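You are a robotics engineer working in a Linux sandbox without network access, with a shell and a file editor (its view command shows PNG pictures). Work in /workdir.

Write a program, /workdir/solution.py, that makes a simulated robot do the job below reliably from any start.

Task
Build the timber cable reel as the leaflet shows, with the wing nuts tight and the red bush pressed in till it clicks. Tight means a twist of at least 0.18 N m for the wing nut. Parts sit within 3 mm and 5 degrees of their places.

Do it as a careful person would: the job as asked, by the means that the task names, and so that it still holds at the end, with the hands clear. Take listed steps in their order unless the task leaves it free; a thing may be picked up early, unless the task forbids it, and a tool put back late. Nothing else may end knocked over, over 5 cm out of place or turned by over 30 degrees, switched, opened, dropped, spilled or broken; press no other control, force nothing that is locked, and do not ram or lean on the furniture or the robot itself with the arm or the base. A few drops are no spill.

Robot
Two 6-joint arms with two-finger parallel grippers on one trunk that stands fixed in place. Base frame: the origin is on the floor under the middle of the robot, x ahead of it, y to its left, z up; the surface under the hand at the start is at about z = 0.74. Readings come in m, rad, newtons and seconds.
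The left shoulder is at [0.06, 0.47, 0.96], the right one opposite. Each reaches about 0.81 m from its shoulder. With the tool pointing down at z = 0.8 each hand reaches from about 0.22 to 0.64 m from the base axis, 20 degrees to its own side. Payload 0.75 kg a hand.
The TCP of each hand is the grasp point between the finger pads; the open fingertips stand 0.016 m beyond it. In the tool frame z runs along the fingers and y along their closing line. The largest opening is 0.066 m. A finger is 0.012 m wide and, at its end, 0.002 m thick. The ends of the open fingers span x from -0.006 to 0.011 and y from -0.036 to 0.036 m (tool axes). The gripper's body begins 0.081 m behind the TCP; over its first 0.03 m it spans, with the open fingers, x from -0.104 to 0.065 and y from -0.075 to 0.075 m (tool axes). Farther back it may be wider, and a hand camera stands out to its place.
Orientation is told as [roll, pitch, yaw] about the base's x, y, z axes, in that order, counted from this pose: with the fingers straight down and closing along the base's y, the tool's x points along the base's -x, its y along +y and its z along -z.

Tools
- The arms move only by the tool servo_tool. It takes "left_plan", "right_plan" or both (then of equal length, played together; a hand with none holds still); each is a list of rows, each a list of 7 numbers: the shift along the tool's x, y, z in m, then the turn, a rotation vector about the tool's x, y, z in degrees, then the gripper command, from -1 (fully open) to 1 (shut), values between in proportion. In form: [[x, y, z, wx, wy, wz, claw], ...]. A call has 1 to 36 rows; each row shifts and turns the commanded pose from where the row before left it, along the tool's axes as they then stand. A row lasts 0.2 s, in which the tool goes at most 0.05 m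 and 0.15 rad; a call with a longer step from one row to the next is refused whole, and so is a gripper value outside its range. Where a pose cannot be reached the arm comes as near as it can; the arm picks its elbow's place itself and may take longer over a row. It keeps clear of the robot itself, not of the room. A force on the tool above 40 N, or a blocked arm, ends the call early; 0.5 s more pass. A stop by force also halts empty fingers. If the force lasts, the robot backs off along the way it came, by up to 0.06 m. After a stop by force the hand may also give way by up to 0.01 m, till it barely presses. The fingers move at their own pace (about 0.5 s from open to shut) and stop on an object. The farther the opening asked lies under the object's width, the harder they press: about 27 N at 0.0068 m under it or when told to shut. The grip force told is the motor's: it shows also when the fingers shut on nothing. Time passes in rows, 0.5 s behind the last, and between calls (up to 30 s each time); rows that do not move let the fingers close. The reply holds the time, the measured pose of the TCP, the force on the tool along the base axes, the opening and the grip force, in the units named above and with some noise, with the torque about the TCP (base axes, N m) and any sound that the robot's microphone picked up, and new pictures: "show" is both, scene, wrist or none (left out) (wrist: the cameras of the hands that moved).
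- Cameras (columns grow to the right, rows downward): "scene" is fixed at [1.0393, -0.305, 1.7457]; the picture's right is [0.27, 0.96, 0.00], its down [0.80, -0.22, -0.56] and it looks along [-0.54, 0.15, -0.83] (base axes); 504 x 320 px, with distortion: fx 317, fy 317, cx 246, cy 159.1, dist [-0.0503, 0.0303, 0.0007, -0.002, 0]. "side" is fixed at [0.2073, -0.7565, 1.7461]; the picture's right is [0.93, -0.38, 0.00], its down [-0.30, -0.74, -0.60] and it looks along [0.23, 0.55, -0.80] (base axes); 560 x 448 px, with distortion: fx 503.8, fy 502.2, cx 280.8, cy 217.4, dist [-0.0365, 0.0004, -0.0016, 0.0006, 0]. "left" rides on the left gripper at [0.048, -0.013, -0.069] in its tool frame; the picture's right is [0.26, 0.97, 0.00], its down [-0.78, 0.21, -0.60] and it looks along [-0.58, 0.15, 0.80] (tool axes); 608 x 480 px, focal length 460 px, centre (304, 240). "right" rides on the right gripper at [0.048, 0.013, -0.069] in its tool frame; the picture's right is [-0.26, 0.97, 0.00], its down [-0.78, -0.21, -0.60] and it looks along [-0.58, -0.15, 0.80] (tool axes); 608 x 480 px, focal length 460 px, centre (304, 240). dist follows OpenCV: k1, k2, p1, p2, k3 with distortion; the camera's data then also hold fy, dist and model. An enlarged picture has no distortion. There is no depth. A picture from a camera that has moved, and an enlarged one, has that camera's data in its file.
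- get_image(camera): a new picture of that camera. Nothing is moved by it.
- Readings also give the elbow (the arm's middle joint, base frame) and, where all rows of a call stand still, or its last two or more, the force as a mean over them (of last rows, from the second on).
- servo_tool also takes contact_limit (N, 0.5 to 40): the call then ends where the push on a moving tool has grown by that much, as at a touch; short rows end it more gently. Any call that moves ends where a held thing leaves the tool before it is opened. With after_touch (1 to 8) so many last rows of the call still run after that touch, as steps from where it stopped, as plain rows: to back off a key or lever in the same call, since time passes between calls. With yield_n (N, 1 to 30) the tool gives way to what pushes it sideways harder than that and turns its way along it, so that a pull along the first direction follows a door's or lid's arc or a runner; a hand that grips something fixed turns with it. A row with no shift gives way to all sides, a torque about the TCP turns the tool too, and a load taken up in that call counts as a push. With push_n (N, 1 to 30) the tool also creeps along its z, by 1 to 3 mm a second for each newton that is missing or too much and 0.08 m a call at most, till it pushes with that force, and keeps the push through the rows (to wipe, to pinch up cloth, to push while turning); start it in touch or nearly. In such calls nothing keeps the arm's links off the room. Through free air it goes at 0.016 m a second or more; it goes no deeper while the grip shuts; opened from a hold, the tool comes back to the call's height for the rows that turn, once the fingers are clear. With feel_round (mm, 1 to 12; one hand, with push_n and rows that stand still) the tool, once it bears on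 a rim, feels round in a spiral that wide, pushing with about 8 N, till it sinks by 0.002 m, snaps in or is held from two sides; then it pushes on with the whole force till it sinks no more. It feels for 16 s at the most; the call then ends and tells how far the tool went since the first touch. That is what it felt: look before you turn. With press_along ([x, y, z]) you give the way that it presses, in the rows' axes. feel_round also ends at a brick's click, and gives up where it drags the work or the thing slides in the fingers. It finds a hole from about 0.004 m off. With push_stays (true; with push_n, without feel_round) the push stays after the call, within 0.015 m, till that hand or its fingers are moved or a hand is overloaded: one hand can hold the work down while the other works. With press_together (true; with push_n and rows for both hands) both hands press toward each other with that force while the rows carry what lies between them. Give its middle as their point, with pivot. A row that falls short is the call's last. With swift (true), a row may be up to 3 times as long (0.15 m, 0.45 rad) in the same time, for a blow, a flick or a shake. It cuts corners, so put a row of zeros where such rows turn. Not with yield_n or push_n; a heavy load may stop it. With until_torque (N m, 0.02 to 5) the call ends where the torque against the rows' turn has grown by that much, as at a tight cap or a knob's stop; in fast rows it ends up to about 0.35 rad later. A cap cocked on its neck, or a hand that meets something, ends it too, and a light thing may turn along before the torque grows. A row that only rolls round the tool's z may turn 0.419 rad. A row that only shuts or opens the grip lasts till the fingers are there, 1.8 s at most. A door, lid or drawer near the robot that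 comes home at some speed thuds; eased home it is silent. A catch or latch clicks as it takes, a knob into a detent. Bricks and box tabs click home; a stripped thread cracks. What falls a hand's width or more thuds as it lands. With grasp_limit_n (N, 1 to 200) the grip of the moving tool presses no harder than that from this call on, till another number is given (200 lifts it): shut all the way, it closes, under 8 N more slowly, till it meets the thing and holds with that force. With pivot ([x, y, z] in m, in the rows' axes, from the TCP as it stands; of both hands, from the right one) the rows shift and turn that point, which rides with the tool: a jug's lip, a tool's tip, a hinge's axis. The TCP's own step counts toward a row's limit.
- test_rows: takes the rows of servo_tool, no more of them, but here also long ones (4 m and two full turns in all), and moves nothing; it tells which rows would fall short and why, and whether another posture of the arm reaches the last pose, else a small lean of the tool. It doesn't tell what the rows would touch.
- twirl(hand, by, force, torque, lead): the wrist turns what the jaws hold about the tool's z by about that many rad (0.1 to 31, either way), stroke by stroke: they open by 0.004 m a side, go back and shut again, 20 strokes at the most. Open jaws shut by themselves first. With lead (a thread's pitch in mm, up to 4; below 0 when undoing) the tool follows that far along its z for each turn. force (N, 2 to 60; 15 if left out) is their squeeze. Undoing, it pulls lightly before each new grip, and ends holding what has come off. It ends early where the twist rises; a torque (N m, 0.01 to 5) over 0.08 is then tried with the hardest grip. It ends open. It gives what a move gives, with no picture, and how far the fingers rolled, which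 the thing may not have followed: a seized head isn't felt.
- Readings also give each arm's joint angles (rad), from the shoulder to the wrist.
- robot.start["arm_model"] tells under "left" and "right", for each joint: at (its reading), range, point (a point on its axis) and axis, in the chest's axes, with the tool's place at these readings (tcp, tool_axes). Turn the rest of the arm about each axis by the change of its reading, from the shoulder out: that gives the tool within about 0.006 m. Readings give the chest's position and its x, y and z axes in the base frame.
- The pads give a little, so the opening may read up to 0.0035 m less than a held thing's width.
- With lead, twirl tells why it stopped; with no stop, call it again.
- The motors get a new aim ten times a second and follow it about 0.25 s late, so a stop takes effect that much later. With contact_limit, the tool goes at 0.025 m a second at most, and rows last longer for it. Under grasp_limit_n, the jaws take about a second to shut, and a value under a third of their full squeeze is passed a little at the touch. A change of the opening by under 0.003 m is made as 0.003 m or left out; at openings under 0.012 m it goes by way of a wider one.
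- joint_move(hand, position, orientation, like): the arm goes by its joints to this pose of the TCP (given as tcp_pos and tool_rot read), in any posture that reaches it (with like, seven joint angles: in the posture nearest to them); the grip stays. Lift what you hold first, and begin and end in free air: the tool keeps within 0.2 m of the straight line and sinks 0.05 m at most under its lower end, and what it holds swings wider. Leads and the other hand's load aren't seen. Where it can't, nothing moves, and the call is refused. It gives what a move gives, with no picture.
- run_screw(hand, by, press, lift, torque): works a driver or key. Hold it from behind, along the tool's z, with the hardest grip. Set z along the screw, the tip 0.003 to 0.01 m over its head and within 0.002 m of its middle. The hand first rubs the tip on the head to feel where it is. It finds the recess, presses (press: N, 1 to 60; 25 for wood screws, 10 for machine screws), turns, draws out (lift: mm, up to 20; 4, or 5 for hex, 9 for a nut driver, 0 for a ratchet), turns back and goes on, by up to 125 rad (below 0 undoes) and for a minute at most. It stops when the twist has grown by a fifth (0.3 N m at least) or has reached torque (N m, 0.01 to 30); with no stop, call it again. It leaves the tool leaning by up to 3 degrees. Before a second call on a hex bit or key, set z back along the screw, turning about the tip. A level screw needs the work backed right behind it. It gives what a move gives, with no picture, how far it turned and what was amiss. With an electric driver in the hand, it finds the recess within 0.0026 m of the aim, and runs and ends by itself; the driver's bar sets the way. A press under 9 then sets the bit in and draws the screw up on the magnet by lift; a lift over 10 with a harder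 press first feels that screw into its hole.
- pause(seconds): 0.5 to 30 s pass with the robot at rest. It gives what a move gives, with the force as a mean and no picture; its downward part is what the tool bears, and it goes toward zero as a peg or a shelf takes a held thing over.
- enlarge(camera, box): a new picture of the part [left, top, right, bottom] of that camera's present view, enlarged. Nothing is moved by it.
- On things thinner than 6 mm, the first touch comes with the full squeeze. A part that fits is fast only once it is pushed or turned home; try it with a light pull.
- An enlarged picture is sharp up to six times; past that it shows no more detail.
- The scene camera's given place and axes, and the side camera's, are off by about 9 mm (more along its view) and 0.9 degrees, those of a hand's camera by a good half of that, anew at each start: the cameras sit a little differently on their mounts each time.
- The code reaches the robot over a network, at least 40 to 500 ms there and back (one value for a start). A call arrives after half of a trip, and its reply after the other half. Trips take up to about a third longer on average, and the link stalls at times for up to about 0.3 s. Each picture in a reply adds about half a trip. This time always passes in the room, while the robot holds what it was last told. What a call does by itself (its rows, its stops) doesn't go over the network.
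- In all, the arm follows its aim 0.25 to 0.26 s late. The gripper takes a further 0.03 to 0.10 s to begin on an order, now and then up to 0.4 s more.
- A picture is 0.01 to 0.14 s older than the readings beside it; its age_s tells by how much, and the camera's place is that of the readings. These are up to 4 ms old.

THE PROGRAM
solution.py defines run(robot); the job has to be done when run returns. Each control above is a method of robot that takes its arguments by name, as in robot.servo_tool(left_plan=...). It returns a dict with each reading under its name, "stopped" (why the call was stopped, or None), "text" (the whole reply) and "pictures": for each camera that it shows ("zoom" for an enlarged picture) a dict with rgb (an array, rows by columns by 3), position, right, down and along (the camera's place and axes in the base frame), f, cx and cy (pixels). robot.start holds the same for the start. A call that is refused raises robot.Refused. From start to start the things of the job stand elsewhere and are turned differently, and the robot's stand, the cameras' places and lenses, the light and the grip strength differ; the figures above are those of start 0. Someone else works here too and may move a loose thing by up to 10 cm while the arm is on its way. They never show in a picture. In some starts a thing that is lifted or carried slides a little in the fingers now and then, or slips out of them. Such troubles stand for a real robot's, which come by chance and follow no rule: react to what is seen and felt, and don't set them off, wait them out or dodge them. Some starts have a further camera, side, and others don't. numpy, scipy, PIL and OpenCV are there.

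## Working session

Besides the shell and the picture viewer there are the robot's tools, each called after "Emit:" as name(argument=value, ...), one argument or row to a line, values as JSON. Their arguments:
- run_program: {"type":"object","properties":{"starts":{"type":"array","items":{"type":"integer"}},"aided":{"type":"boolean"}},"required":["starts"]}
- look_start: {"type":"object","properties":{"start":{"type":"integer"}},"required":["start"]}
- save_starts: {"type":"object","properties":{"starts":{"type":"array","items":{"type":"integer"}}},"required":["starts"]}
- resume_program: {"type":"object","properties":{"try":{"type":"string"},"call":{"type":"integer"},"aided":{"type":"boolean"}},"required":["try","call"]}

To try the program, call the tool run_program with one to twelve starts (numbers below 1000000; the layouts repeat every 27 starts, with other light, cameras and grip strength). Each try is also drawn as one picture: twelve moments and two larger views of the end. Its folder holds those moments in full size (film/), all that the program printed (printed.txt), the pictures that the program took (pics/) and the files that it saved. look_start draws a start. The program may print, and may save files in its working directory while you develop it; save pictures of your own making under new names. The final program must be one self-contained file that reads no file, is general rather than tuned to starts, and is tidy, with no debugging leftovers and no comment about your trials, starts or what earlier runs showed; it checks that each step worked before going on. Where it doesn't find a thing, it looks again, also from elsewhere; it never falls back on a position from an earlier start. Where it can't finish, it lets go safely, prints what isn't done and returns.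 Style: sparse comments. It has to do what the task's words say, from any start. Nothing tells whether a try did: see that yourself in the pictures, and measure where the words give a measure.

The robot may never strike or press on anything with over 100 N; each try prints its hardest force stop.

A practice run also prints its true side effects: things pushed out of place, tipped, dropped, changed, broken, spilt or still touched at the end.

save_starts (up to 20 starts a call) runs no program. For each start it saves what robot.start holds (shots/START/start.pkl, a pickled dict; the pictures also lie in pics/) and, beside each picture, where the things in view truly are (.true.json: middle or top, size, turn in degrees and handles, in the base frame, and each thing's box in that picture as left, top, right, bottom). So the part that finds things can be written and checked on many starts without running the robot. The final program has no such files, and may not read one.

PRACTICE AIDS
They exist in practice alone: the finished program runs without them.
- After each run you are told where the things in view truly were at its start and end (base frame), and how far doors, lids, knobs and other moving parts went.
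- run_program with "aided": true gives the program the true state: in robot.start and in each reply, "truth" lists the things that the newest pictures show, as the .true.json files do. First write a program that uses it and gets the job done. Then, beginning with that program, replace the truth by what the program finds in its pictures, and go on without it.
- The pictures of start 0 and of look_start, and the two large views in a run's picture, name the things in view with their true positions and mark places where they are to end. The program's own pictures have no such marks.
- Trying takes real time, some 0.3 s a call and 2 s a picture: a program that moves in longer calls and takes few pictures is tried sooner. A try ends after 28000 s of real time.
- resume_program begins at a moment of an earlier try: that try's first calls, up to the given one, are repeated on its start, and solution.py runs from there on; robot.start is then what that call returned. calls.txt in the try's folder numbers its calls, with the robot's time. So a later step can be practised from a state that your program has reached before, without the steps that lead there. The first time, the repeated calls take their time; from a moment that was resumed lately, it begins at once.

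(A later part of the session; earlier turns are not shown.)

View /workdir/v/a.png

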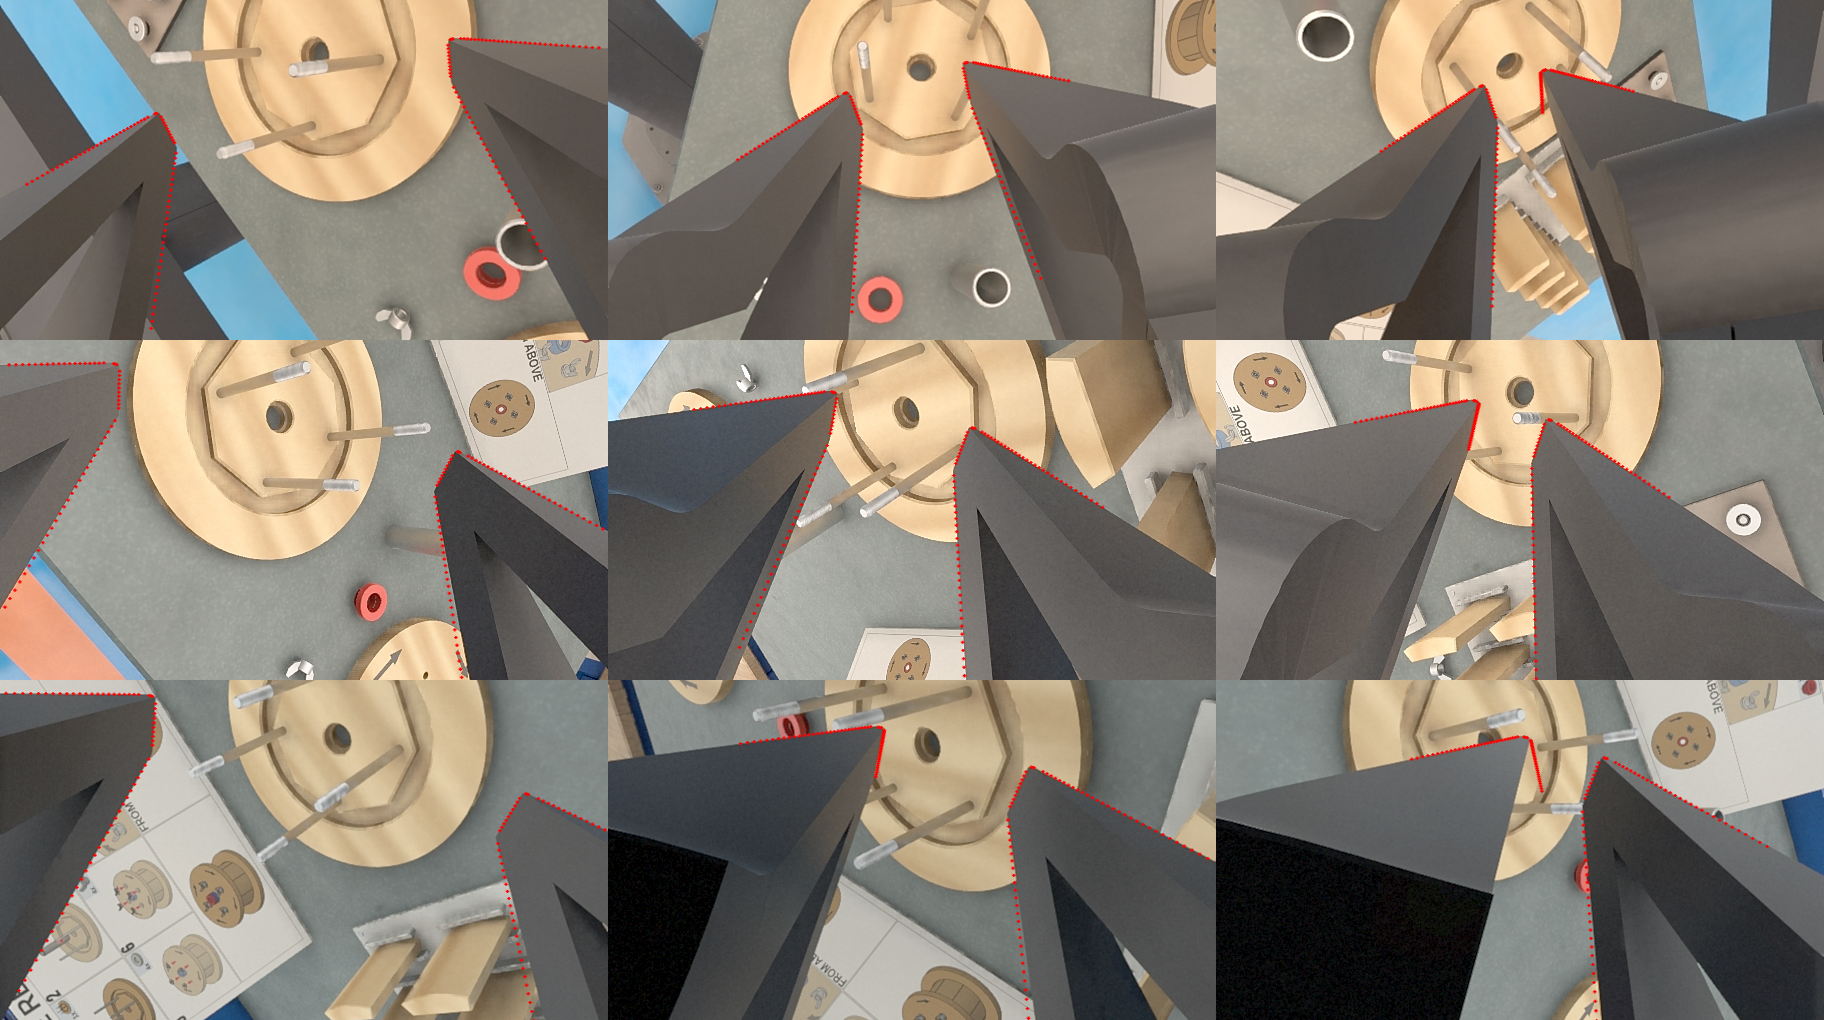

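```bash
cd /workdir && ls && cat mk.sh && wc -l src/* dev/*.py && cat src/a_math.py src/b_arm.py
```

```text
__pycache__
dev
mk.sh
mont.py
pics
runs
shots
solution.py
src
start0
top.py
v
#!/bin/sh
cd /workdir; cat src/[a-w]_*.py "$@" > solution.py; python3 -m py_compile solution.py
  116 src/a_math.py
  226 src/b_arm.py
  260 src/c_vision.py
   35 src/d_parts.py
   86 src/e_calib.py
   82 src/x_collect.py
   35 src/x_fric.py
   33 dev/base.py
   18 dev/cal2.py
   10 dev/cal3.py
   17 dev/cal4.py
   29 dev/cmd1.py
   11 dev/cmd2.py
   12 dev/cmd3.py
   47 dev/ef.py
   26 dev/fl1.py
   25 dev/fl2.py
   24 dev/fl3.py
    9 dev/geo1.py
   27 dev/geo2.py
   64 dev/geo3.py
   38 dev/hook.py
   36 dev/kin1.py
   29 dev/kin2.py
   13 dev/kin3.py
    9 dev/lib.py
   27 dev/m_fin.py
   21 dev/m_low.py
   42 dev/meas.py
   37 dev/show.py
   14 dev/t8.py
   11 dev/tab.py
 1469 total
"""Builds the timber cable reel: tube, eight staves, upper flange, washers, wing nuts, red bush."""
import copy

import cv2
import numpy as np
from scipy.optimize import least_squares
from scipy.spatial import ConvexHull

cv2.setNumThreads(1)
MM = 0.001
DEG = np.pi / 180
BENCH = 0.74
X, Y, Z = np.eye(3)


class Trouble(Exception):
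    """A step did not work out."""


# ---------------------------------------------------------------- poses

def unit(v):
    return v / (np.linalg.norm(v, axis=-1, keepdims=True) + 1e-12)


def norm(v):
    return float(np.linalg.norm(v))


def wrap(a, period=2 * np.pi):
    return (a + period / 2) % period - period / 2


def heading(a):
    return np.array([np.cos(a), np.sin(a), 0.0])


def bearing(v):
    return float(np.arctan2(v[1], v[0]))


def rot(v):
    return cv2.Rodrigues(np.asarray(v, float))[0]


def rotvec(R):
    v = 0.5 * np.array([R[2, 1] - R[1, 2], R[0, 2] - R[2, 0], R[1, 0] - R[0, 1]])
    s, c = norm(v), (R[0, 0] + R[1, 1] + R[2, 2] - 1) / 2
    if s < 1e-6:
        return v if c > 0 else cv2.Rodrigues(np.ascontiguousarray(R[:3, :3]))[0].ravel()
    return v * np.arctan2(s, c) / s


def swing(a, b):
    """The least rotation that takes direction a to direction b."""
    v = np.cross(a, b)
    return rot(unit(v) * np.arctan2(norm(v), a @ b))


def pose(p=(0, 0, 0), R=None):
    T = np.eye(4)
    T[:3, 3] = p
    if R is not None:
        T[:3, :3] = R
    return T


def flat(x, y, z, yaw=0.0):
    return pose((x, y, z), rot(Z * yaw))


def inv(T):
    return pose(-T[:3, :3].T @ T[:3, 3], T[:3, :3].T)


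def put(T, P):
    return np.asarray(P, float) @ T[:3, :3].T + T[:3, 3]


def at(T):
    return T[:3, 3].copy()


def yaw_of(T):
    return bearing(T[:3, 0])


def lean_of(T):
    return float(np.arccos(np.clip(T[2, 2], -1, 1)))


def moved(T, v):
    return pose(v) @ T


def nudge(T, d):
    """T shifted by d[:3] and turned about its own origin by d[3:], both along the outer axes."""
    return pose(T[:3, 3] + d[:3], rot(d[3:]) @ T[:3, :3])


def gap(A, B):
    """The nudge that takes B to A."""
    return np.r_[A[:3, 3] - B[:3, 3], rotvec(A[:3, :3] @ B[:3, :3].T)]


def levelled(T):
    return pose(at(T), swing(T[:3, 2], Z) @ T[:3, :3])


def skew(v):
    return np.array([[0, -v[2], v[1]], [v[2], 0, -v[0]], [-v[1], v[0], 0]])


def downward(yaw, pitch=0.0):
    """Tool axes with the camera looking toward yaw, the fingers leaning that way by pitch."""
    return rot(Z * yaw) @ rot(-Y * pitch) @ np.diag([-1.0, 1.0, -1.0])


# ---------------------------------------------------------------- arms

WRIST_TO_TOOL = np.array([[0.0, 0, 1], [0, 1, 0], [-1, 0, 0]])
OPENING = 0.066
# Half the band in which friction holds each joint against its command, in rad.
STICTION = np.array([2.6, 12.0, 4.8, 4.0, 4.5, 4.2]) * 1e-3


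class Arm:
    """One arm: its kinematics, the error of its readings and its moves. Poses are true poses."""

    def __init__(self, robot, side):
        self.robot, self.side, self.reply = robot, side, robot.start
        model = robot.start['arm_model'][side]
        joints = [0, 1, 3, 4, 5, 6]
        points = np.array(model['point'] + [model['tcp']])
        self.mirror = 1 if side == 'right' else -1
        self.signs = np.array([self.mirror, 1, 1, self.mirror, 1, self.mirror])
        self.base = points[1] + robot.start['chest position']
        self.links = [norm(points[b] - points[a]) for a, b in ((1, 3), (3, 5), (5, 7))]
        upper = points[3] - points[1]
        self.rest = np.arctan2(upper[2], upper[:2] @ unit(points[5, :2] - points[1, :2])) + model['at'][1]
        self.limits = np.array(model['range'])[joints]
        self.error = np.zeros(16)
        self.load = 0.0
        self.slack = np.zeros(6)
        self.claw = -1.0
        self.doubt = 61
        self.looked = None
        self.read(robot.start)
        self.lens = inv(self.chain(self.q)[0]) @ camera_pose(robot.start['pictures'][side])

    def chain(self, q):
        """Tool pose, joint axes and points on them, for the arm without errors."""
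        turn = rot(Z * q[0])
        lift = self.rest - q[1]
        elbow = self.base + turn @ np.array([np.cos(lift), 0, np.sin(lift)]) * self.links[0]
        fore = turn @ rot(Y * (q[1] + q[2] - np.pi / 2))
        wrist = elbow + fore[:, 0] * self.links[1]
        hand = fore @ rot(X * q[3]) @ rot(Y * q[4])
        T = pose(wrist + hand[:, 0] * self.links[2], hand @ rot(X * q[5]) @ WRIST_TO_TOOL)
        axes = np.array([Z, turn[:, 1], turn[:, 1], fore[:, 0], hand[:, 1], hand[:, 0]])
        return T, axes, np.array([self.base, self.base, elbow, wrist, wrist, wrist])

    def place_wrist(self, azimuth, out, up, pointing):
        """The first five joints for a wrist place and a finger direction, or None."""
        a, b, _ = self.links
        span = np.hypot(out, up)
        if not 0.12 < span < a + b - 1e-4:
            return None
        lift = np.arctan2(up, out) + np.arccos((a * a + span * span - b * b) / (2 * a * span))
        pitch = np.arctan2(up - a * np.sin(lift), out - a * np.cos(lift))
        d = (rot(Z * azimuth) @ rot(-Y * pitch)).T @ pointing
        shoulder = self.rest - lift
        return np.array([azimuth, shoulder, np.pi / 2 - shoulder - pitch,
                         np.arctan2(d[1], -d[2]), np.arccos(np.clip(d[0], -1, 1)), 0.0])

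    def unchain(self, T):
        w = at(T) - T[:3, 2] * self.links[2] - self.base
        q = self.place_wrist(bearing(w), np.hypot(w[0], w[1]), w[2], T[:3, 2])
        if q is not None:
            x = self.chain(q)[0][:3, :3].T @ T[:3, 0]
            q[5] = np.arctan2(x[1], x[0])
        return q

    def torques(self, q, load):
        """Gravity's torque on each joint, from rough link masses."""
        T, axes, points = self.chain(q)
        places = np.array([(points[1] + points[2]) / 2, (points[2] + points[3]) / 2, put(T, (0, 0, -0.115)), at(T)])
        weights = np.array([7.8, 6.9, 8.8, load]) * (np.arange(6)[:, None] <= [1, 2, 4, 4])
        arms = weights @ places - weights.sum(1)[:, None] * points
        return axes[:, 1] * arms[:, 0] - axes[:, 0] * arms[:, 1]

    def bend(self, q, load=None):
        """True joint angles less the read ones."""
        give = np.r_[0, self.error[12:16], 0]
        return self.error[:6] + give * (self.torques(q, self.load if load is None else load) - [0, 6, 3.5, 0, 0, 0])

    def true(self, q, load=None):
        return self.chain(q + self.bend(q, load))[0]

    def mount(self):
        return nudge(self.lens, self.error[6:12])

    def solve(self, T, spare=0.0):
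        """Joint readings at which the tool truly is at T, or None."""
        aim = self.unchain(T)
        if aim is None:
            return None
        q = aim - self.bend(aim - self.bend(aim))
        room = np.minimum(q - self.limits[:, 0], self.limits[:, 1] - q)
        straight = np.pi / 2 - self.rest
        if room.min() < 0.08 + spare or q[2] < straight + 0.2 + spare or q[4] < 0.2 + spare or abs(q[3]) > 2.0:
            return None
        return q

    def read(self, reply):
        self.reply = reply
        angles = np.array(reply[self.side + '_joint angles'])[[0, 1, 3, 4, 5, 6]] * self.signs
        roll, pitch, yaw = reply[self.side + '_tool_rot']
        T = pose(reply[self.side + '_tcp_pos'], rot(Z * yaw) @ rot(Y * pitch) @ rot(X * roll) @ downward(0))
        q = self.unchain(T)
        self.q = q if q is not None and np.abs(q - angles).max() < 0.02 else angles

    @property
    def tool(self):
        return self.true(self.q)

    @property
    def width(self):
        return self.reply[self.side + '_width']

    def set_opening(self, width):
        self.claw = float(np.clip(1 - 2 * width / OPENING, -1, 1))

    def send(self, rows, **options):
        rows = [[float(v) for v in row] + [self.claw] for row in rows]
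        self.read(self.robot.servo_tool(**{self.side + '_plan': rows}, **options))
        return self.reply

    def follow(self, path, rest=0, show=None, **options):
        """Runs through joint readings, leading each joint by its friction. False if it ended early."""
        path = list(path)
        while path:
            last, slack, rows = self.q, self.slack, []
            T = self.chain(last + slack)[0]
            while path and len(rows) < 30:
                q = path.pop(0)
                slack = np.where(np.abs(q - last) > 4e-4, np.sign(q - last) * STICTION, slack)
                U = self.chain(q + slack)[0]
                d = gap(inv(T) @ U, np.eye(4))
                count = int(max(norm(d[:3]) / 0.049, norm(d[3:]) / 0.148)) + 1
                rows += [np.r_[rot(-d[3:] * k / count) @ d[:3], d[3:] / DEG] / count for k in range(count)]
                T, last = U, q
            rows += [np.zeros(6)] * (0 if path else rest)
            reply = self.send(rows, **options, **({'show': show} if show and not path else {}))
            if reply['stopped'] or 'out of reach' in reply['text']:
                self.slack = np.zeros(6)
                return False
            self.slack = np.clip(last + slack - self.q, -STICTION, STICTION)
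        return True

    def arc(self, start, goal):
        """Joint readings from start to goal, with the wrist going round the shoulder."""
        ends = []
        for q in (start, goal):
            T, _, points = self.chain(q)
            w = points[3] - self.base
            ends.append(np.r_[q[0], w @ heading(q[0]), w[2], rot(-Z * q[0]) @ T[:3, 2], q[5] + q[3] * np.cos(q[4])])
        d = ends[1] - ends[0]
        shift = norm(at(self.chain(goal)[0]) - at(self.chain(start)[0]))
        path = []
        for t in eased(max(shift / 0.038, abs(d[0]) / 0.085, np.hypot(norm(d[3:6]), d[6] - d[0]) / 0.125))[:-1]:
            s = ends[0] + t * d
            pointing = unit(s[3:6])
            up = s[2] + self.links[2] * (s[5] - pointing[2])
            q = self.place_wrist(s[0], min(s[1], np.sqrt(0.603 ** 2 - up ** 2)), up, rot(Z * s[0]) @ pointing)
            q[5] = np.clip(s[6] - q[3] * np.cos(q[4]), -3.1, 3.1)
            path.append(q)
        return path + [goal]

    def line(self, start, goal, step=0.025):
        """Joint readings along the straight way between two poses."""
        d = gap(goal, start)
        path = [self.solve(nudge(start, d * t), -0.06) for t in eased(max(norm(d[:3]) / step, norm(d[3:]) / 0.11))]
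        if any(q is None for q in path) or np.abs(np.diff(path + path[-1:], axis=0)).max() > 1.0:
            raise Trouble('the %s hand cannot go straight there' % self.side)
        return path

    def glide(self, goal, step=0.025, **options):
        return self.follow(self.line(self.tool, goal, step), **options)

    def raised(self, T, height):
        """T lifted to that height, and drawn in as far as the arm's reach asks."""
        inward = -heading(bearing(at(T) - self.base))
        for pull in np.arange(0, 0.2, 0.01):
            U = moved(T, Z * max(height - T[2, 3], 0) + inward * pull)
            if self.solve(U, -0.02) is not None:
                return U
        raise Trouble('the %s hand cannot rise there' % self.side)

    def travel(self, goal, height=0.0, **options):
        """Up to that height, across, and down to the goal."""
        start = self.tool
        top, over = (self.raised(T, height) if T[2, 3] < height - 0.004 else T for T in (start, goal))
        path = self.line(start, top, 0.035) if top is not start else []
        across = self.solve(over, -0.06)
        if across is None:
            raise Trouble('the %s hand cannot reach there' % self.side)
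        path += self.arc(path[-1] if path else self.q, across)
        return self.follow(path + (self.line(over, goal, 0.03) if over is not goal else []), **options)

    def viewpoint(self, target, R, distance, row=120):
        """The pose with axes R that has the target in that picture row, so far from the camera."""
        return pose(target - R @ put(self.mount(), unit(np.array([0, (row - 240) / 460, 1])) * distance), R)

    def settle(self, goal, within=0.4 * MM, tries=5):
        """Corrects the pose till the tool is there; gives what is left."""
        for attempt in range(tries + 1):
            miss = gap(goal, self.tool)
            if attempt == tries or max(norm(miss[:2]), abs(miss[2]) / 2.5, norm(miss[3:]) * 0.05) < within:
                return miss
            step = self.solve(goal, -0.06) - self.q
            reverses = step * self.slack < 0
            self.follow([self.q + step * (np.abs(step) > np.where(reverses, 0.15 * STICTION, 4e-4))])

    def look(self):
        """A picture taken at rest."""
        if self.side not in self.reply['pictures'] or self.looked is self.reply:
            self.send([np.zeros(6)], show='wrist')
        self.looked = self.reply
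        return View(self.reply['pictures'][self.side], self)


def eased(rows):
    """Shares of a way that takes that many rows at full pace, with a gentle start and end."""
    n = int(rows + 1.7) if rows > 0.3 else 1
    pace = np.minimum(np.minimum(np.arange(n) + 1, n - np.arange(n) - 0.3) / 2, 1)
    return np.cumsum(pace) / pace.sum()


def camera_pose(picture):
    u, _, v = np.linalg.svd(np.stack([picture['right'], picture['down'], picture['along']], 1))
    return pose(picture['position'], u @ v)
```

```bash
cd /workdir && cat src/c_vision.py src/d_parts.py src/e_calib.py
```

```text
# ---------------------------------------------------------------- seeing

class Shape:
    """A part as edge samples, round sides and convex solids, in its own frame."""

    def __init__(self, step):
        self.step, self.points, self.along = step, np.zeros((0, 3)), np.zeros((0, 3))
        self.facing, self.rounds, self.solids = np.zeros((0, 3)), [], []

    def add(self, points, along, facing=None):
        """With facing (outward, upward), the samples show only from that side."""
        self.points, self.along = np.vstack([self.points, points]), np.vstack([self.along, along])
        self.facing = np.vstack([self.facing, facing[0] * np.cross(along, Z) + facing[1] * Z if facing else 0 * along])
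        return self

    def line(self, a, b, step=None, facing=None):
        a, b = np.array(a, float), np.array(b, float)
        n = int(norm(b - a) / (step or self.step)) + 1
        return self.add(a + (b - a) * ((np.arange(n) + 0.5) / n)[:, None], np.tile(unit(b - a), (n, 1)), facing)

    def loop(self, corners, step=None, facing=None):
        for a, b in zip(corners, np.roll(corners, -1, 0)):
            self.line(a, b, step, facing)
        return self

    def ring(self, r, z, centre=(0, 0, 0), step=None, facing=None):
        points = polygon(r, z, max(10, int(2 * np.pi * r / (step or self.step))))
        return self.add(points + centre, unit(np.cross(Z, points)), facing)

    def solid(self, corners):
        planes = np.unique(np.round(ConvexHull(corners).equations, 7), axis=0)
        middle = np.mean(corners, axis=0)
        self.solids.append((planes, middle, np.linalg.norm(corners - middle, axis=1).max()))
        return self

    def drum(self, r, low, high, centre=(0, 0, 0), sides=True):
        if sides:
            self.rounds.append((r, low, high, np.array(centre, float)))
        return self.solid(np.vstack([polygon(r, z, 24) for z in (low, high)]) + centre)

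    def edges(self, eye):
        """The samples that the part itself does not hide from eye."""
        front = ((eye - self.points) * self.facing).sum(1) >= 0
        points, along = [self.points[front]], [self.along[front]]
        for r, low, high, centre in self.rounds:
            span = norm((eye - centre)[:2])
            if span > 1.2 * r:
                n = int((high - low) / self.step) + 2
                heights = np.outer(low + (high - low) * (np.arange(n) + 0.5) / n, Z)
                for side in (-1, 1):
                    points.append(centre + r * heading(bearing(eye - centre) + side * np.arccos(r / span)) + heights)
                    along.append(np.tile(Z, (n, 1)))
        points, along = np.vstack(points), np.vstack(along)
        seen = ~self.hides(eye, points, -0.15 * MM)
        return points[seen], along[seen]

    def hides(self, eye, points, margin):
        hidden, rays = np.zeros(len(points), bool), points - eye
        directions = unit(rays)
        for planes, middle, radius in self.solids:
            near = np.flatnonzero((directions @ (middle - eye)) ** 2 > norm(middle - eye) ** 2 - (radius + 0.003) ** 2)
            if len(near):
                slope = rays[near] @ planes[:, :3].T + 1e-12
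                t = (margin - planes[:, 3] - planes[:, :3] @ eye) / slope
                enter, leave = np.where(slope < 0, t, 0).max(1), np.where(slope > 0, t, 1).min(1)
                hidden[near] |= enter < np.minimum(leave, 1)
        return hidden


def polygon(r, z, n, phase=0.0):
    a = phase + np.arange(n) * 2 * np.pi / n
    return np.stack([r * np.cos(a), r * np.sin(a), np.full(n, z)], 1)


def sample(image, uv):
    flat_uv = np.asarray(uv, np.float32).reshape(-1, 2)
    n = len(flat_uv)
    grid = np.vstack([flat_uv, np.zeros((1024 - n % 1024, 2), np.float32)]).reshape(-1, 1024, 2)
    values = cv2.remap(image, grid, None, cv2.INTER_LINEAR, borderMode=cv2.BORDER_REPLICATE)
    return values.reshape((-1,) + image.shape[2:])[:n].reshape(np.shape(uv)[:-1] + image.shape[2:])


def blur(image, sigma):
    return cv2.GaussianBlur(image.astype(np.float32), (0, 0), sigma)


class View:
    """A picture with the pose of its camera."""

    def __init__(self, picture, arm=None):
        self.rgb, self.f, self.arm = picture['rgb'], picture['f'], arm
        self.centre = np.array([picture['cx'], picture['cy']]) - 0.5
        self.size = np.array(self.rgb.shape[1::-1])
        self.open = np.zeros(self.rgb.shape[:2], np.float32)
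        self.open[3:-3, 3:-3] = 1
        self.grains, self.inside = {}, self.open.copy()
        if arm is None:
            self.camera = camera_pose(picture)
            K = np.array([[self.f, 0, self.centre[0]], [0, self.f, self.centre[1]], [0, 0, 1]])
            lens = K.copy()
            lens[1, 1] = picture.get('fy', self.f)
            self.rgb = cv2.undistort(self.rgb, lens, np.array(picture.get('dist', np.zeros(5))), None, K)
        else:
            self.q, self.load, self.width = arm.q, arm.load, arm.width
            self.refresh()
        self.soft = blur(np.sqrt(self.rgb.astype(np.float32)), 0.7)

    def refresh(self):
        """Places the camera by the arm's newest calibration, and masks the fingers."""
        self.tool = self.arm.true(self.q, self.load)
        self.camera = self.tool @ self.arm.mount()
        mask = np.zeros(self.rgb.shape[:2], np.uint8)
        for corners in finger_hulls(self.width):
            cv2.fillConvexPoly(mask, cv2.convexHull(self.project(put(self.tool, corners)).astype(np.int32)), 1)
        self.open = self.inside * (1 - cv2.dilate(mask, np.ones((self.arm.doubt,) * 2, np.uint8)))

    @property
    def eye(self):
        return at(self.camera)

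    def project(self, points):
        p = (points - self.eye) @ self.camera[:3, :3]
        return p[..., :2] / np.maximum(p[..., 2:], 0.004) * self.f + self.centre

    def ray(self, uv):
        d = (np.asarray(uv, float) - self.centre) / self.f
        return np.concatenate([d, np.ones(d.shape[:-1] + (1,))], -1) @ self.camera[:3, :3].T

    def on_level(self, uv, z):
        d = self.ray(uv)
        return self.eye + d * ((z - self.eye[2]) / np.minimum(d[..., 2:], -1e-3))

    def shows(self, points, others=()):
        points = np.asarray(points, float)
        seen = sample(self.open, np.clip(self.project(points), -5, 2000)) > 0.5
        for shape, T in others:
            seen &= ~shape.hides(put(inv(T), self.eye), put(inv(T), points.reshape(-1, 3)), 0.7 * MM).reshape(seen.shape)
        return seen

    def edges(self, shape, T, others=()):
        """The part's edge samples that this picture should show."""
        points, along = shape.edges(put(inv(T), self.eye))
        seen = self.shows(put(T, points), others)
        return points[seen], along[seen]

    def across(self, points, along):
        uv = self.project(points)
        t = unit(self.project(points + along * 1e-4) - uv)
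        return uv, np.stack([t[..., 1], -t[..., 0]], -1)

    def search(self, uv, normals, reach):
        """Offset and strength of the best edge along each normal."""
        step = 0.5 if reach < 8 else 1.0
        offsets = np.arange(-reach - 2 * step, reach + 2.01 * step, step)
        spots = uv[:, None] + offsets[:, None] * normals[:, None]
        side = 1.2 * np.stack([-normals[:, 1], normals[:, 0]], 1)[:, None]
        profile = sample(self.soft, np.stack([spots - side, spots, spots + side])).mean(0)
        g = np.linalg.norm(profile[:, 2:] - profile[:, :-2], axis=2) / (2 * step)
        offsets = offsets[2:-2]
        peaks = (g[:, 1:-1] >= g[:, 2:]) & (g[:, 1:-1] > g[:, :-2])
        score = peaks * np.minimum(g[:, 1:-1], 1.2) * np.exp(-0.5 * (offsets / (0.8 * reach)) ** 2)
        best, rows = score.argmax(1), np.arange(len(uv))
        a, b, c = g[rows, best], g[rows, best + 1], g[rows, best + 2]
        fine = np.clip(0.5 * (a - c) / np.minimum(a - 2 * b + c, -1e-6), -1, 1)
        return offsets[best] + fine * step, b * (score.max(1) > 0)

    def grain(self, sigma):
        """Edge directions with their angle doubled, strong and faint edges weighing nearly alike."""
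        if sigma not in self.grains:
            soft = blur(self.soft, 0.7)
            gx, gy = (cv2.Sobel(soft, cv2.CV_32F, *d, scale=0.125) for d in ((1, 0), (0, 1)))
            field = np.stack([(gx * gx - gy * gy).sum(2), 2 * (gx * gy).sum(2)], -1)
            field *= (self.open / (np.linalg.norm(field, axis=2) + 0.025))[..., None]
            self.grains[sigma] = blur(field, sigma) * max(1.0, sigma / 1.5) ** 0.5
        return self.grains[sigma]

    def scan(self, shape, T, shifts, sigma, others=(), most=150):
        """Summed agreement of the part's edges with the picture at each shift, and their number."""
        points, along = shape.edges(put(inv(T), self.eye))
        points, along = put(T, points), along @ T[:3, :3].T
        keep = np.ones(len(points), bool)
        for other, U in others:
            keep &= ~other.hides(put(inv(U), self.eye), put(inv(U), points), 0.0)
        stride = keep.sum() // most + 1
        points, along = points[keep][::stride], along[keep][::stride]
        if not len(points):
            return np.zeros(len(shifts)), np.zeros(len(shifts))
        n = self.across(points, along)[1]
        wanted = np.stack([n[:, 0] ** 2 - n[:, 1] ** 2, 2 * n[:, 0] * n[:, 1]], 1)
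        uv = np.clip(self.project(points + shifts[:, None]), -5, 2000)
        seen = sample(self.open, uv)
        return ((sample(self.grain(sigma), uv) * wanted).sum(2) * seen).sum(1), seen.sum(1) + 0.15 * len(points)

    def hue(self, name):
        """Where the picture has the colour of wood, or is red or blue."""
        r, g, b = np.moveaxis(blur(self.rgb, 1.0), 2, 0)
        total = r + g + b + 30
        if name == 'wood':
            mask = ((r - b) / total > np.where(r > 215, 0.085, 0.12)) & (g > 0.56 * r) & (g > 1.15 * b)
        elif name == 'red':
            mask = ((r - g) / total > 0.24) & (g - b < 0.25 * (r - g))
        else:
            mask = ((b - r) / total > 0.17) & ((b - g) / total > 0.11)
        return mask * self.open


class Fit:
    """A part's pose found from its edges: T, how many samples were in view and the share that agree."""

    def __init__(self, views, shape, T, spread, reaches=(6, 3, 2), others=(), axes=None, prior=None):
        prior = T if prior is None else prior
        weigh = np.diag(1 / np.array(spread)) @ np.kron(np.eye(2), np.eye(3) if axes is None else axes.T)
        self.seen, self.share, self.information = 0, 0.0, np.zeros((6, 6))
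        for reach in reaches:
            pairs = []
            for view in views:
                points, along = view.edges(shape, T, others)
                if len(points):
                    uv, normals = view.across(put(T, points), along @ T[:3, :3].T)
                    offset, strength = view.search(uv, normals, reach)
                    trust = strength ** 4 / (strength ** 4 + 0.2 ** 4)
                    pairs.append((view, points, uv + offset[:, None] * normals, normals, trust))
            if not pairs:
                break
            trust = np.concatenate([pair[4] for pair in pairs])
            for scale in (reach / 2, reach / 4, max(reach / 6, 0.45)):
                J, miss = (np.concatenate(part) for part in zip(*[self.linearise(T, *pair[:4]) for pair in pairs]))
                weights = trust / (1 + (miss / scale) ** 2) ** 2 / max(scale, 0.7) ** 2
                self.information = J.T @ (J * weights[:, None])
                pull = J.T @ (weights * miss) + weigh.T @ weigh @ gap(prior, T)
                T = nudge(T, np.linalg.solve(self.information + weigh.T @ weigh, pull))
            self.seen = len(miss)
            self.share = float(np.mean(trust * (np.abs(miss) < 1.0)))
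        self.T = T

    @staticmethod
    def linearise(T, view, points, found, normals):
        points = put(T, points)
        p = (points - view.eye) @ view.camera[:3, :3]
        xy = p[:, :2] / p[:, 2:]
        g = np.c_[normals, -(normals * xy).sum(1)] * (view.f / p[:, 2:]) @ view.camera[:3, :3].T
        return np.c_[g, np.cross(points - at(T), g)], ((found - xy * view.f - view.centre) * normals).sum(1)


def square(reach, step):
    side = np.arange(-round(reach / step), round(reach / step) + 1) * step
    return np.stack(np.broadcast_arrays(side[:, None], side, 0.0), -1).reshape(-1, 3)


def best_pose(views, shape, poses, shifts, sigma, others=()):
    """The score and pose, of all poses under all shifts, whose edges agree best with the pictures."""
    best = -1.0, poses[0]
    for T in poses:
        total, count = np.sum([view.scan(shape, T, shifts, sigma, others) for view in views], axis=0)
        score = total / np.maximum(count, 1)
        if score.max() > best[0]:
            best = float(score.max()), moved(T, shifts[score.argmax()])
    return best


# ---------------------------------------------------------------- the parts (origins at their feet)

PLY = 16 * MM
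ROD_TOP = 126 * MM
FLOOR = 7 * MM
RIM_RADIUS = 120.25 * MM
RODS = polygon(56 * MM, 0, 4, np.pi / 4)
TIP = 16 * MM


def finger_hulls(width):
    pieces = ([(6, 0, 16), (6, 2, 16), (-6, 0, 16), (-6, 2, 16), (22, 0, -45), (22, 24, -45), (-24, 0, -45), (-24, 24, -45)],)
    return [(np.array(piece) * MM + (0, width / 2, 0)) * (1, side, 1) for piece in pieces for side in (-1, 1)]


def octagon(apothem, z):
    return polygon(apothem / np.cos(np.pi / 8), z, 8)


def lower_flange():
    shape = Shape(7 * MM).ring(RIM_RADIUS, PLY, step=4 * MM).ring(83.3 * MM, PLY).loop(octagon(61.9 * MM, PLY))
    shape.ring(81.4 * MM, 13.8 * MM, facing=(-1, 0.7)).ring(81.4 * MM, FLOOR, facing=(-1, -0.15))
    shape.loop(octagon(63.8 * MM, 13.8 * MM), facing=(1, 0.7)).loop(octagon(63.8 * MM, FLOOR), facing=(1, -0.15))
    shape.ring(14.5 * MM, PLY, step=4 * MM).ring(10.4 * MM, FLOOR, step=4 * MM, facing=(-1, 0))
    for rod in RODS:
        shape.ring(2.8 * MM, ROD_TOP, rod, 1.2 * MM).drum(3.9 * MM, 99 * MM, 123 * MM, rod)
        shape.drum(3.9 * MM, PLY, 99 * MM, rod, sides=False)
    return shape


RIM = Shape(5 * MM).ring(RIM_RADIUS, PLY)
OUTLINE = Shape(5 * MM).ring(RIM_RADIUS, PLY, facing=(-1, 0)).ring(RIM_RADIUS, 0.5 * MM, facing=(1, 0))
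LOWER = lower_flange()


# ---------------------------------------------------------------- calibration

ERROR_SPREAD = np.r_[np.full(6, 0.035), np.full(3, 5 * MM), np.full(3, 0.008), 0.002, 0.004, 0.006, 0.006]


def in_wood(view):
    """The view with only the wood showing."""
    plain = copy.copy(view)
    plain.soft, plain.grains = np.repeat(3 * blur(view.hue('wood'), 1.5)[..., None], 3, 2), {}
    return plain


def rough_lower(view, T, reach):
    """The lower flange from a guess within reach, by a camera whose pose is not trusted."""
    loose = [0.05, 0.05, 0.02, 0.06, 0.06, 0.1]
    plain = in_wood(view)
    T = best_pose([plain], OUTLINE, [T], square(reach, 5 * MM), 5)[1]
    T = Fit([plain], OUTLINE, T, [0.05, 0.05, 0.015, 0.04, 0.04, 0.01], (20, 10, 5)).T
    T = Fit([view], RIM, T, loose, (5, 3, 2)).T
    turns = [best_pose([view], LOWER, [T @ flat(0, 0, 0, a)], np.zeros((1, 3)), 3) for a in np.arange(-45, 45, 2) * DEG]
    U = max(turns, key=lambda turn: turn[0])[1]
    starts = [(U @ flat(0, 0, 0, a), reaches) for a in (0, -0.04, 0.04) for reaches in ((3, 2, 2), (10, 6, 4, 2.5, 2))]
    return max((Fit([view], LOWER, U, loose, reaches) for U, reaches in starts), key=lambda fit: fit.share)


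class Calibration:
    """Works out the errors of both arms' readings from their sightings of the lower flange."""

    def __init__(self, arms):
        self.arms, self.sightings, self.places = arms, [], []
        self.mounts = {arm: (np.zeros(6), np.diag(1 / ERROR_SPREAD[6:12])) for arm in arms}

    def add(self, view, T, has_moved=False):
        if has_moved or not self.places:
            self.places.append(np.r_[T[:2, 3], yaw_of(T)])
        self.sightings.append((view.arm, view.q, view.load, inv(view.camera) @ T, len(self.places) - 1))

    def misses(self):
        out = []
        for arm, q, load, seen, index in self.sightings:
            x, y, yaw = self.places[index]
            d = gap(arm.true(q, load) @ arm.mount() @ seen @ flat(0, 0, PLY), flat(x, y, BENCH + PLY, yaw))
            d[5] = wrap(d[5], np.pi / 2)
            out.append(d / np.array([0.4 * MM, 0.4 * MM, 0.5 * MM, 0.004, 0.004, 0.005]))
        return np.array(out)

    def solve(self):
        def residuals(p):
            out = []
            for k, arm in enumerate(self.arms):
                arm.error = p[16 * k:16 * k + 16].copy()
                out.append(arm.error / ERROR_SPREAD)
                middle, weigh = self.mounts[arm]
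                out[-1][6:12] = weigh @ (arm.error[6:12] - middle)
            self.places = list(p[32:].reshape(-1, 3))
            return np.concatenate(out + [self.misses().ravel()])

        start = np.concatenate([arm.error for arm in self.arms] + self.places)
        scale = np.r_[ERROR_SPREAD, ERROR_SPREAD, np.full(len(start) - 32, 0.01)]
        residuals(least_squares(residuals, start, x_scale=scale, loss='soft_l1', f_scale=2, ftol=1e-3, max_nfev=12).x)

    def flange(self):
        x, y, yaw = self.places[-1]
        return flat(x, y, BENCH, yaw)

    def stations(self, arm, target, count):
        """Poses to see the target from that together tell most about the arm's errors."""
        rng, found = np.random.default_rng(len(self.sightings)), []
        for _ in range(4000):
            R = rot(np.r_[rng.normal(size=2) * 0.45, 0]) @ downward(rng.uniform(-np.pi, np.pi))
            T = arm.viewpoint(target, R, rng.uniform(0.27, 0.42), 130)
            steep = unit(at(T @ arm.lens) - target)[2] > 0.68 and R[2, 2] < -0.6
            q = arm.solve(T, 0.08) if steep and T[2, 3] > 0.97 and 0.24 < T[0, 3] < 0.56 else None
            if q is not None and len(found) < 70:
                _, axes, points = arm.chain(q)
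                found.append((q, np.vstack([np.cross(axes, target - points).T / MM, axes.T / 0.008])))
        known, chosen = np.diag(np.r_[np.full(6, 0.035), 0.03, 0.03, 1e-4, 1e-3, 1e-3, 0.1] ** -2.0), []
        for _ in range(min(count, len(found))):
            gains = [np.c_[J, np.diag([1 / MM] * 3 + [125] * 3)] for _, J in found]
            best = int(np.argmax([np.linalg.slogdet(known + J.T @ J)[1] for J in gains]))
            known += gains[best].T @ gains[best]
            chosen.append(found.pop(best)[0])
        chosen.sort(key=lambda q: q[5], reverse=bool(arm.q[5] > 0))
        return chosen
```

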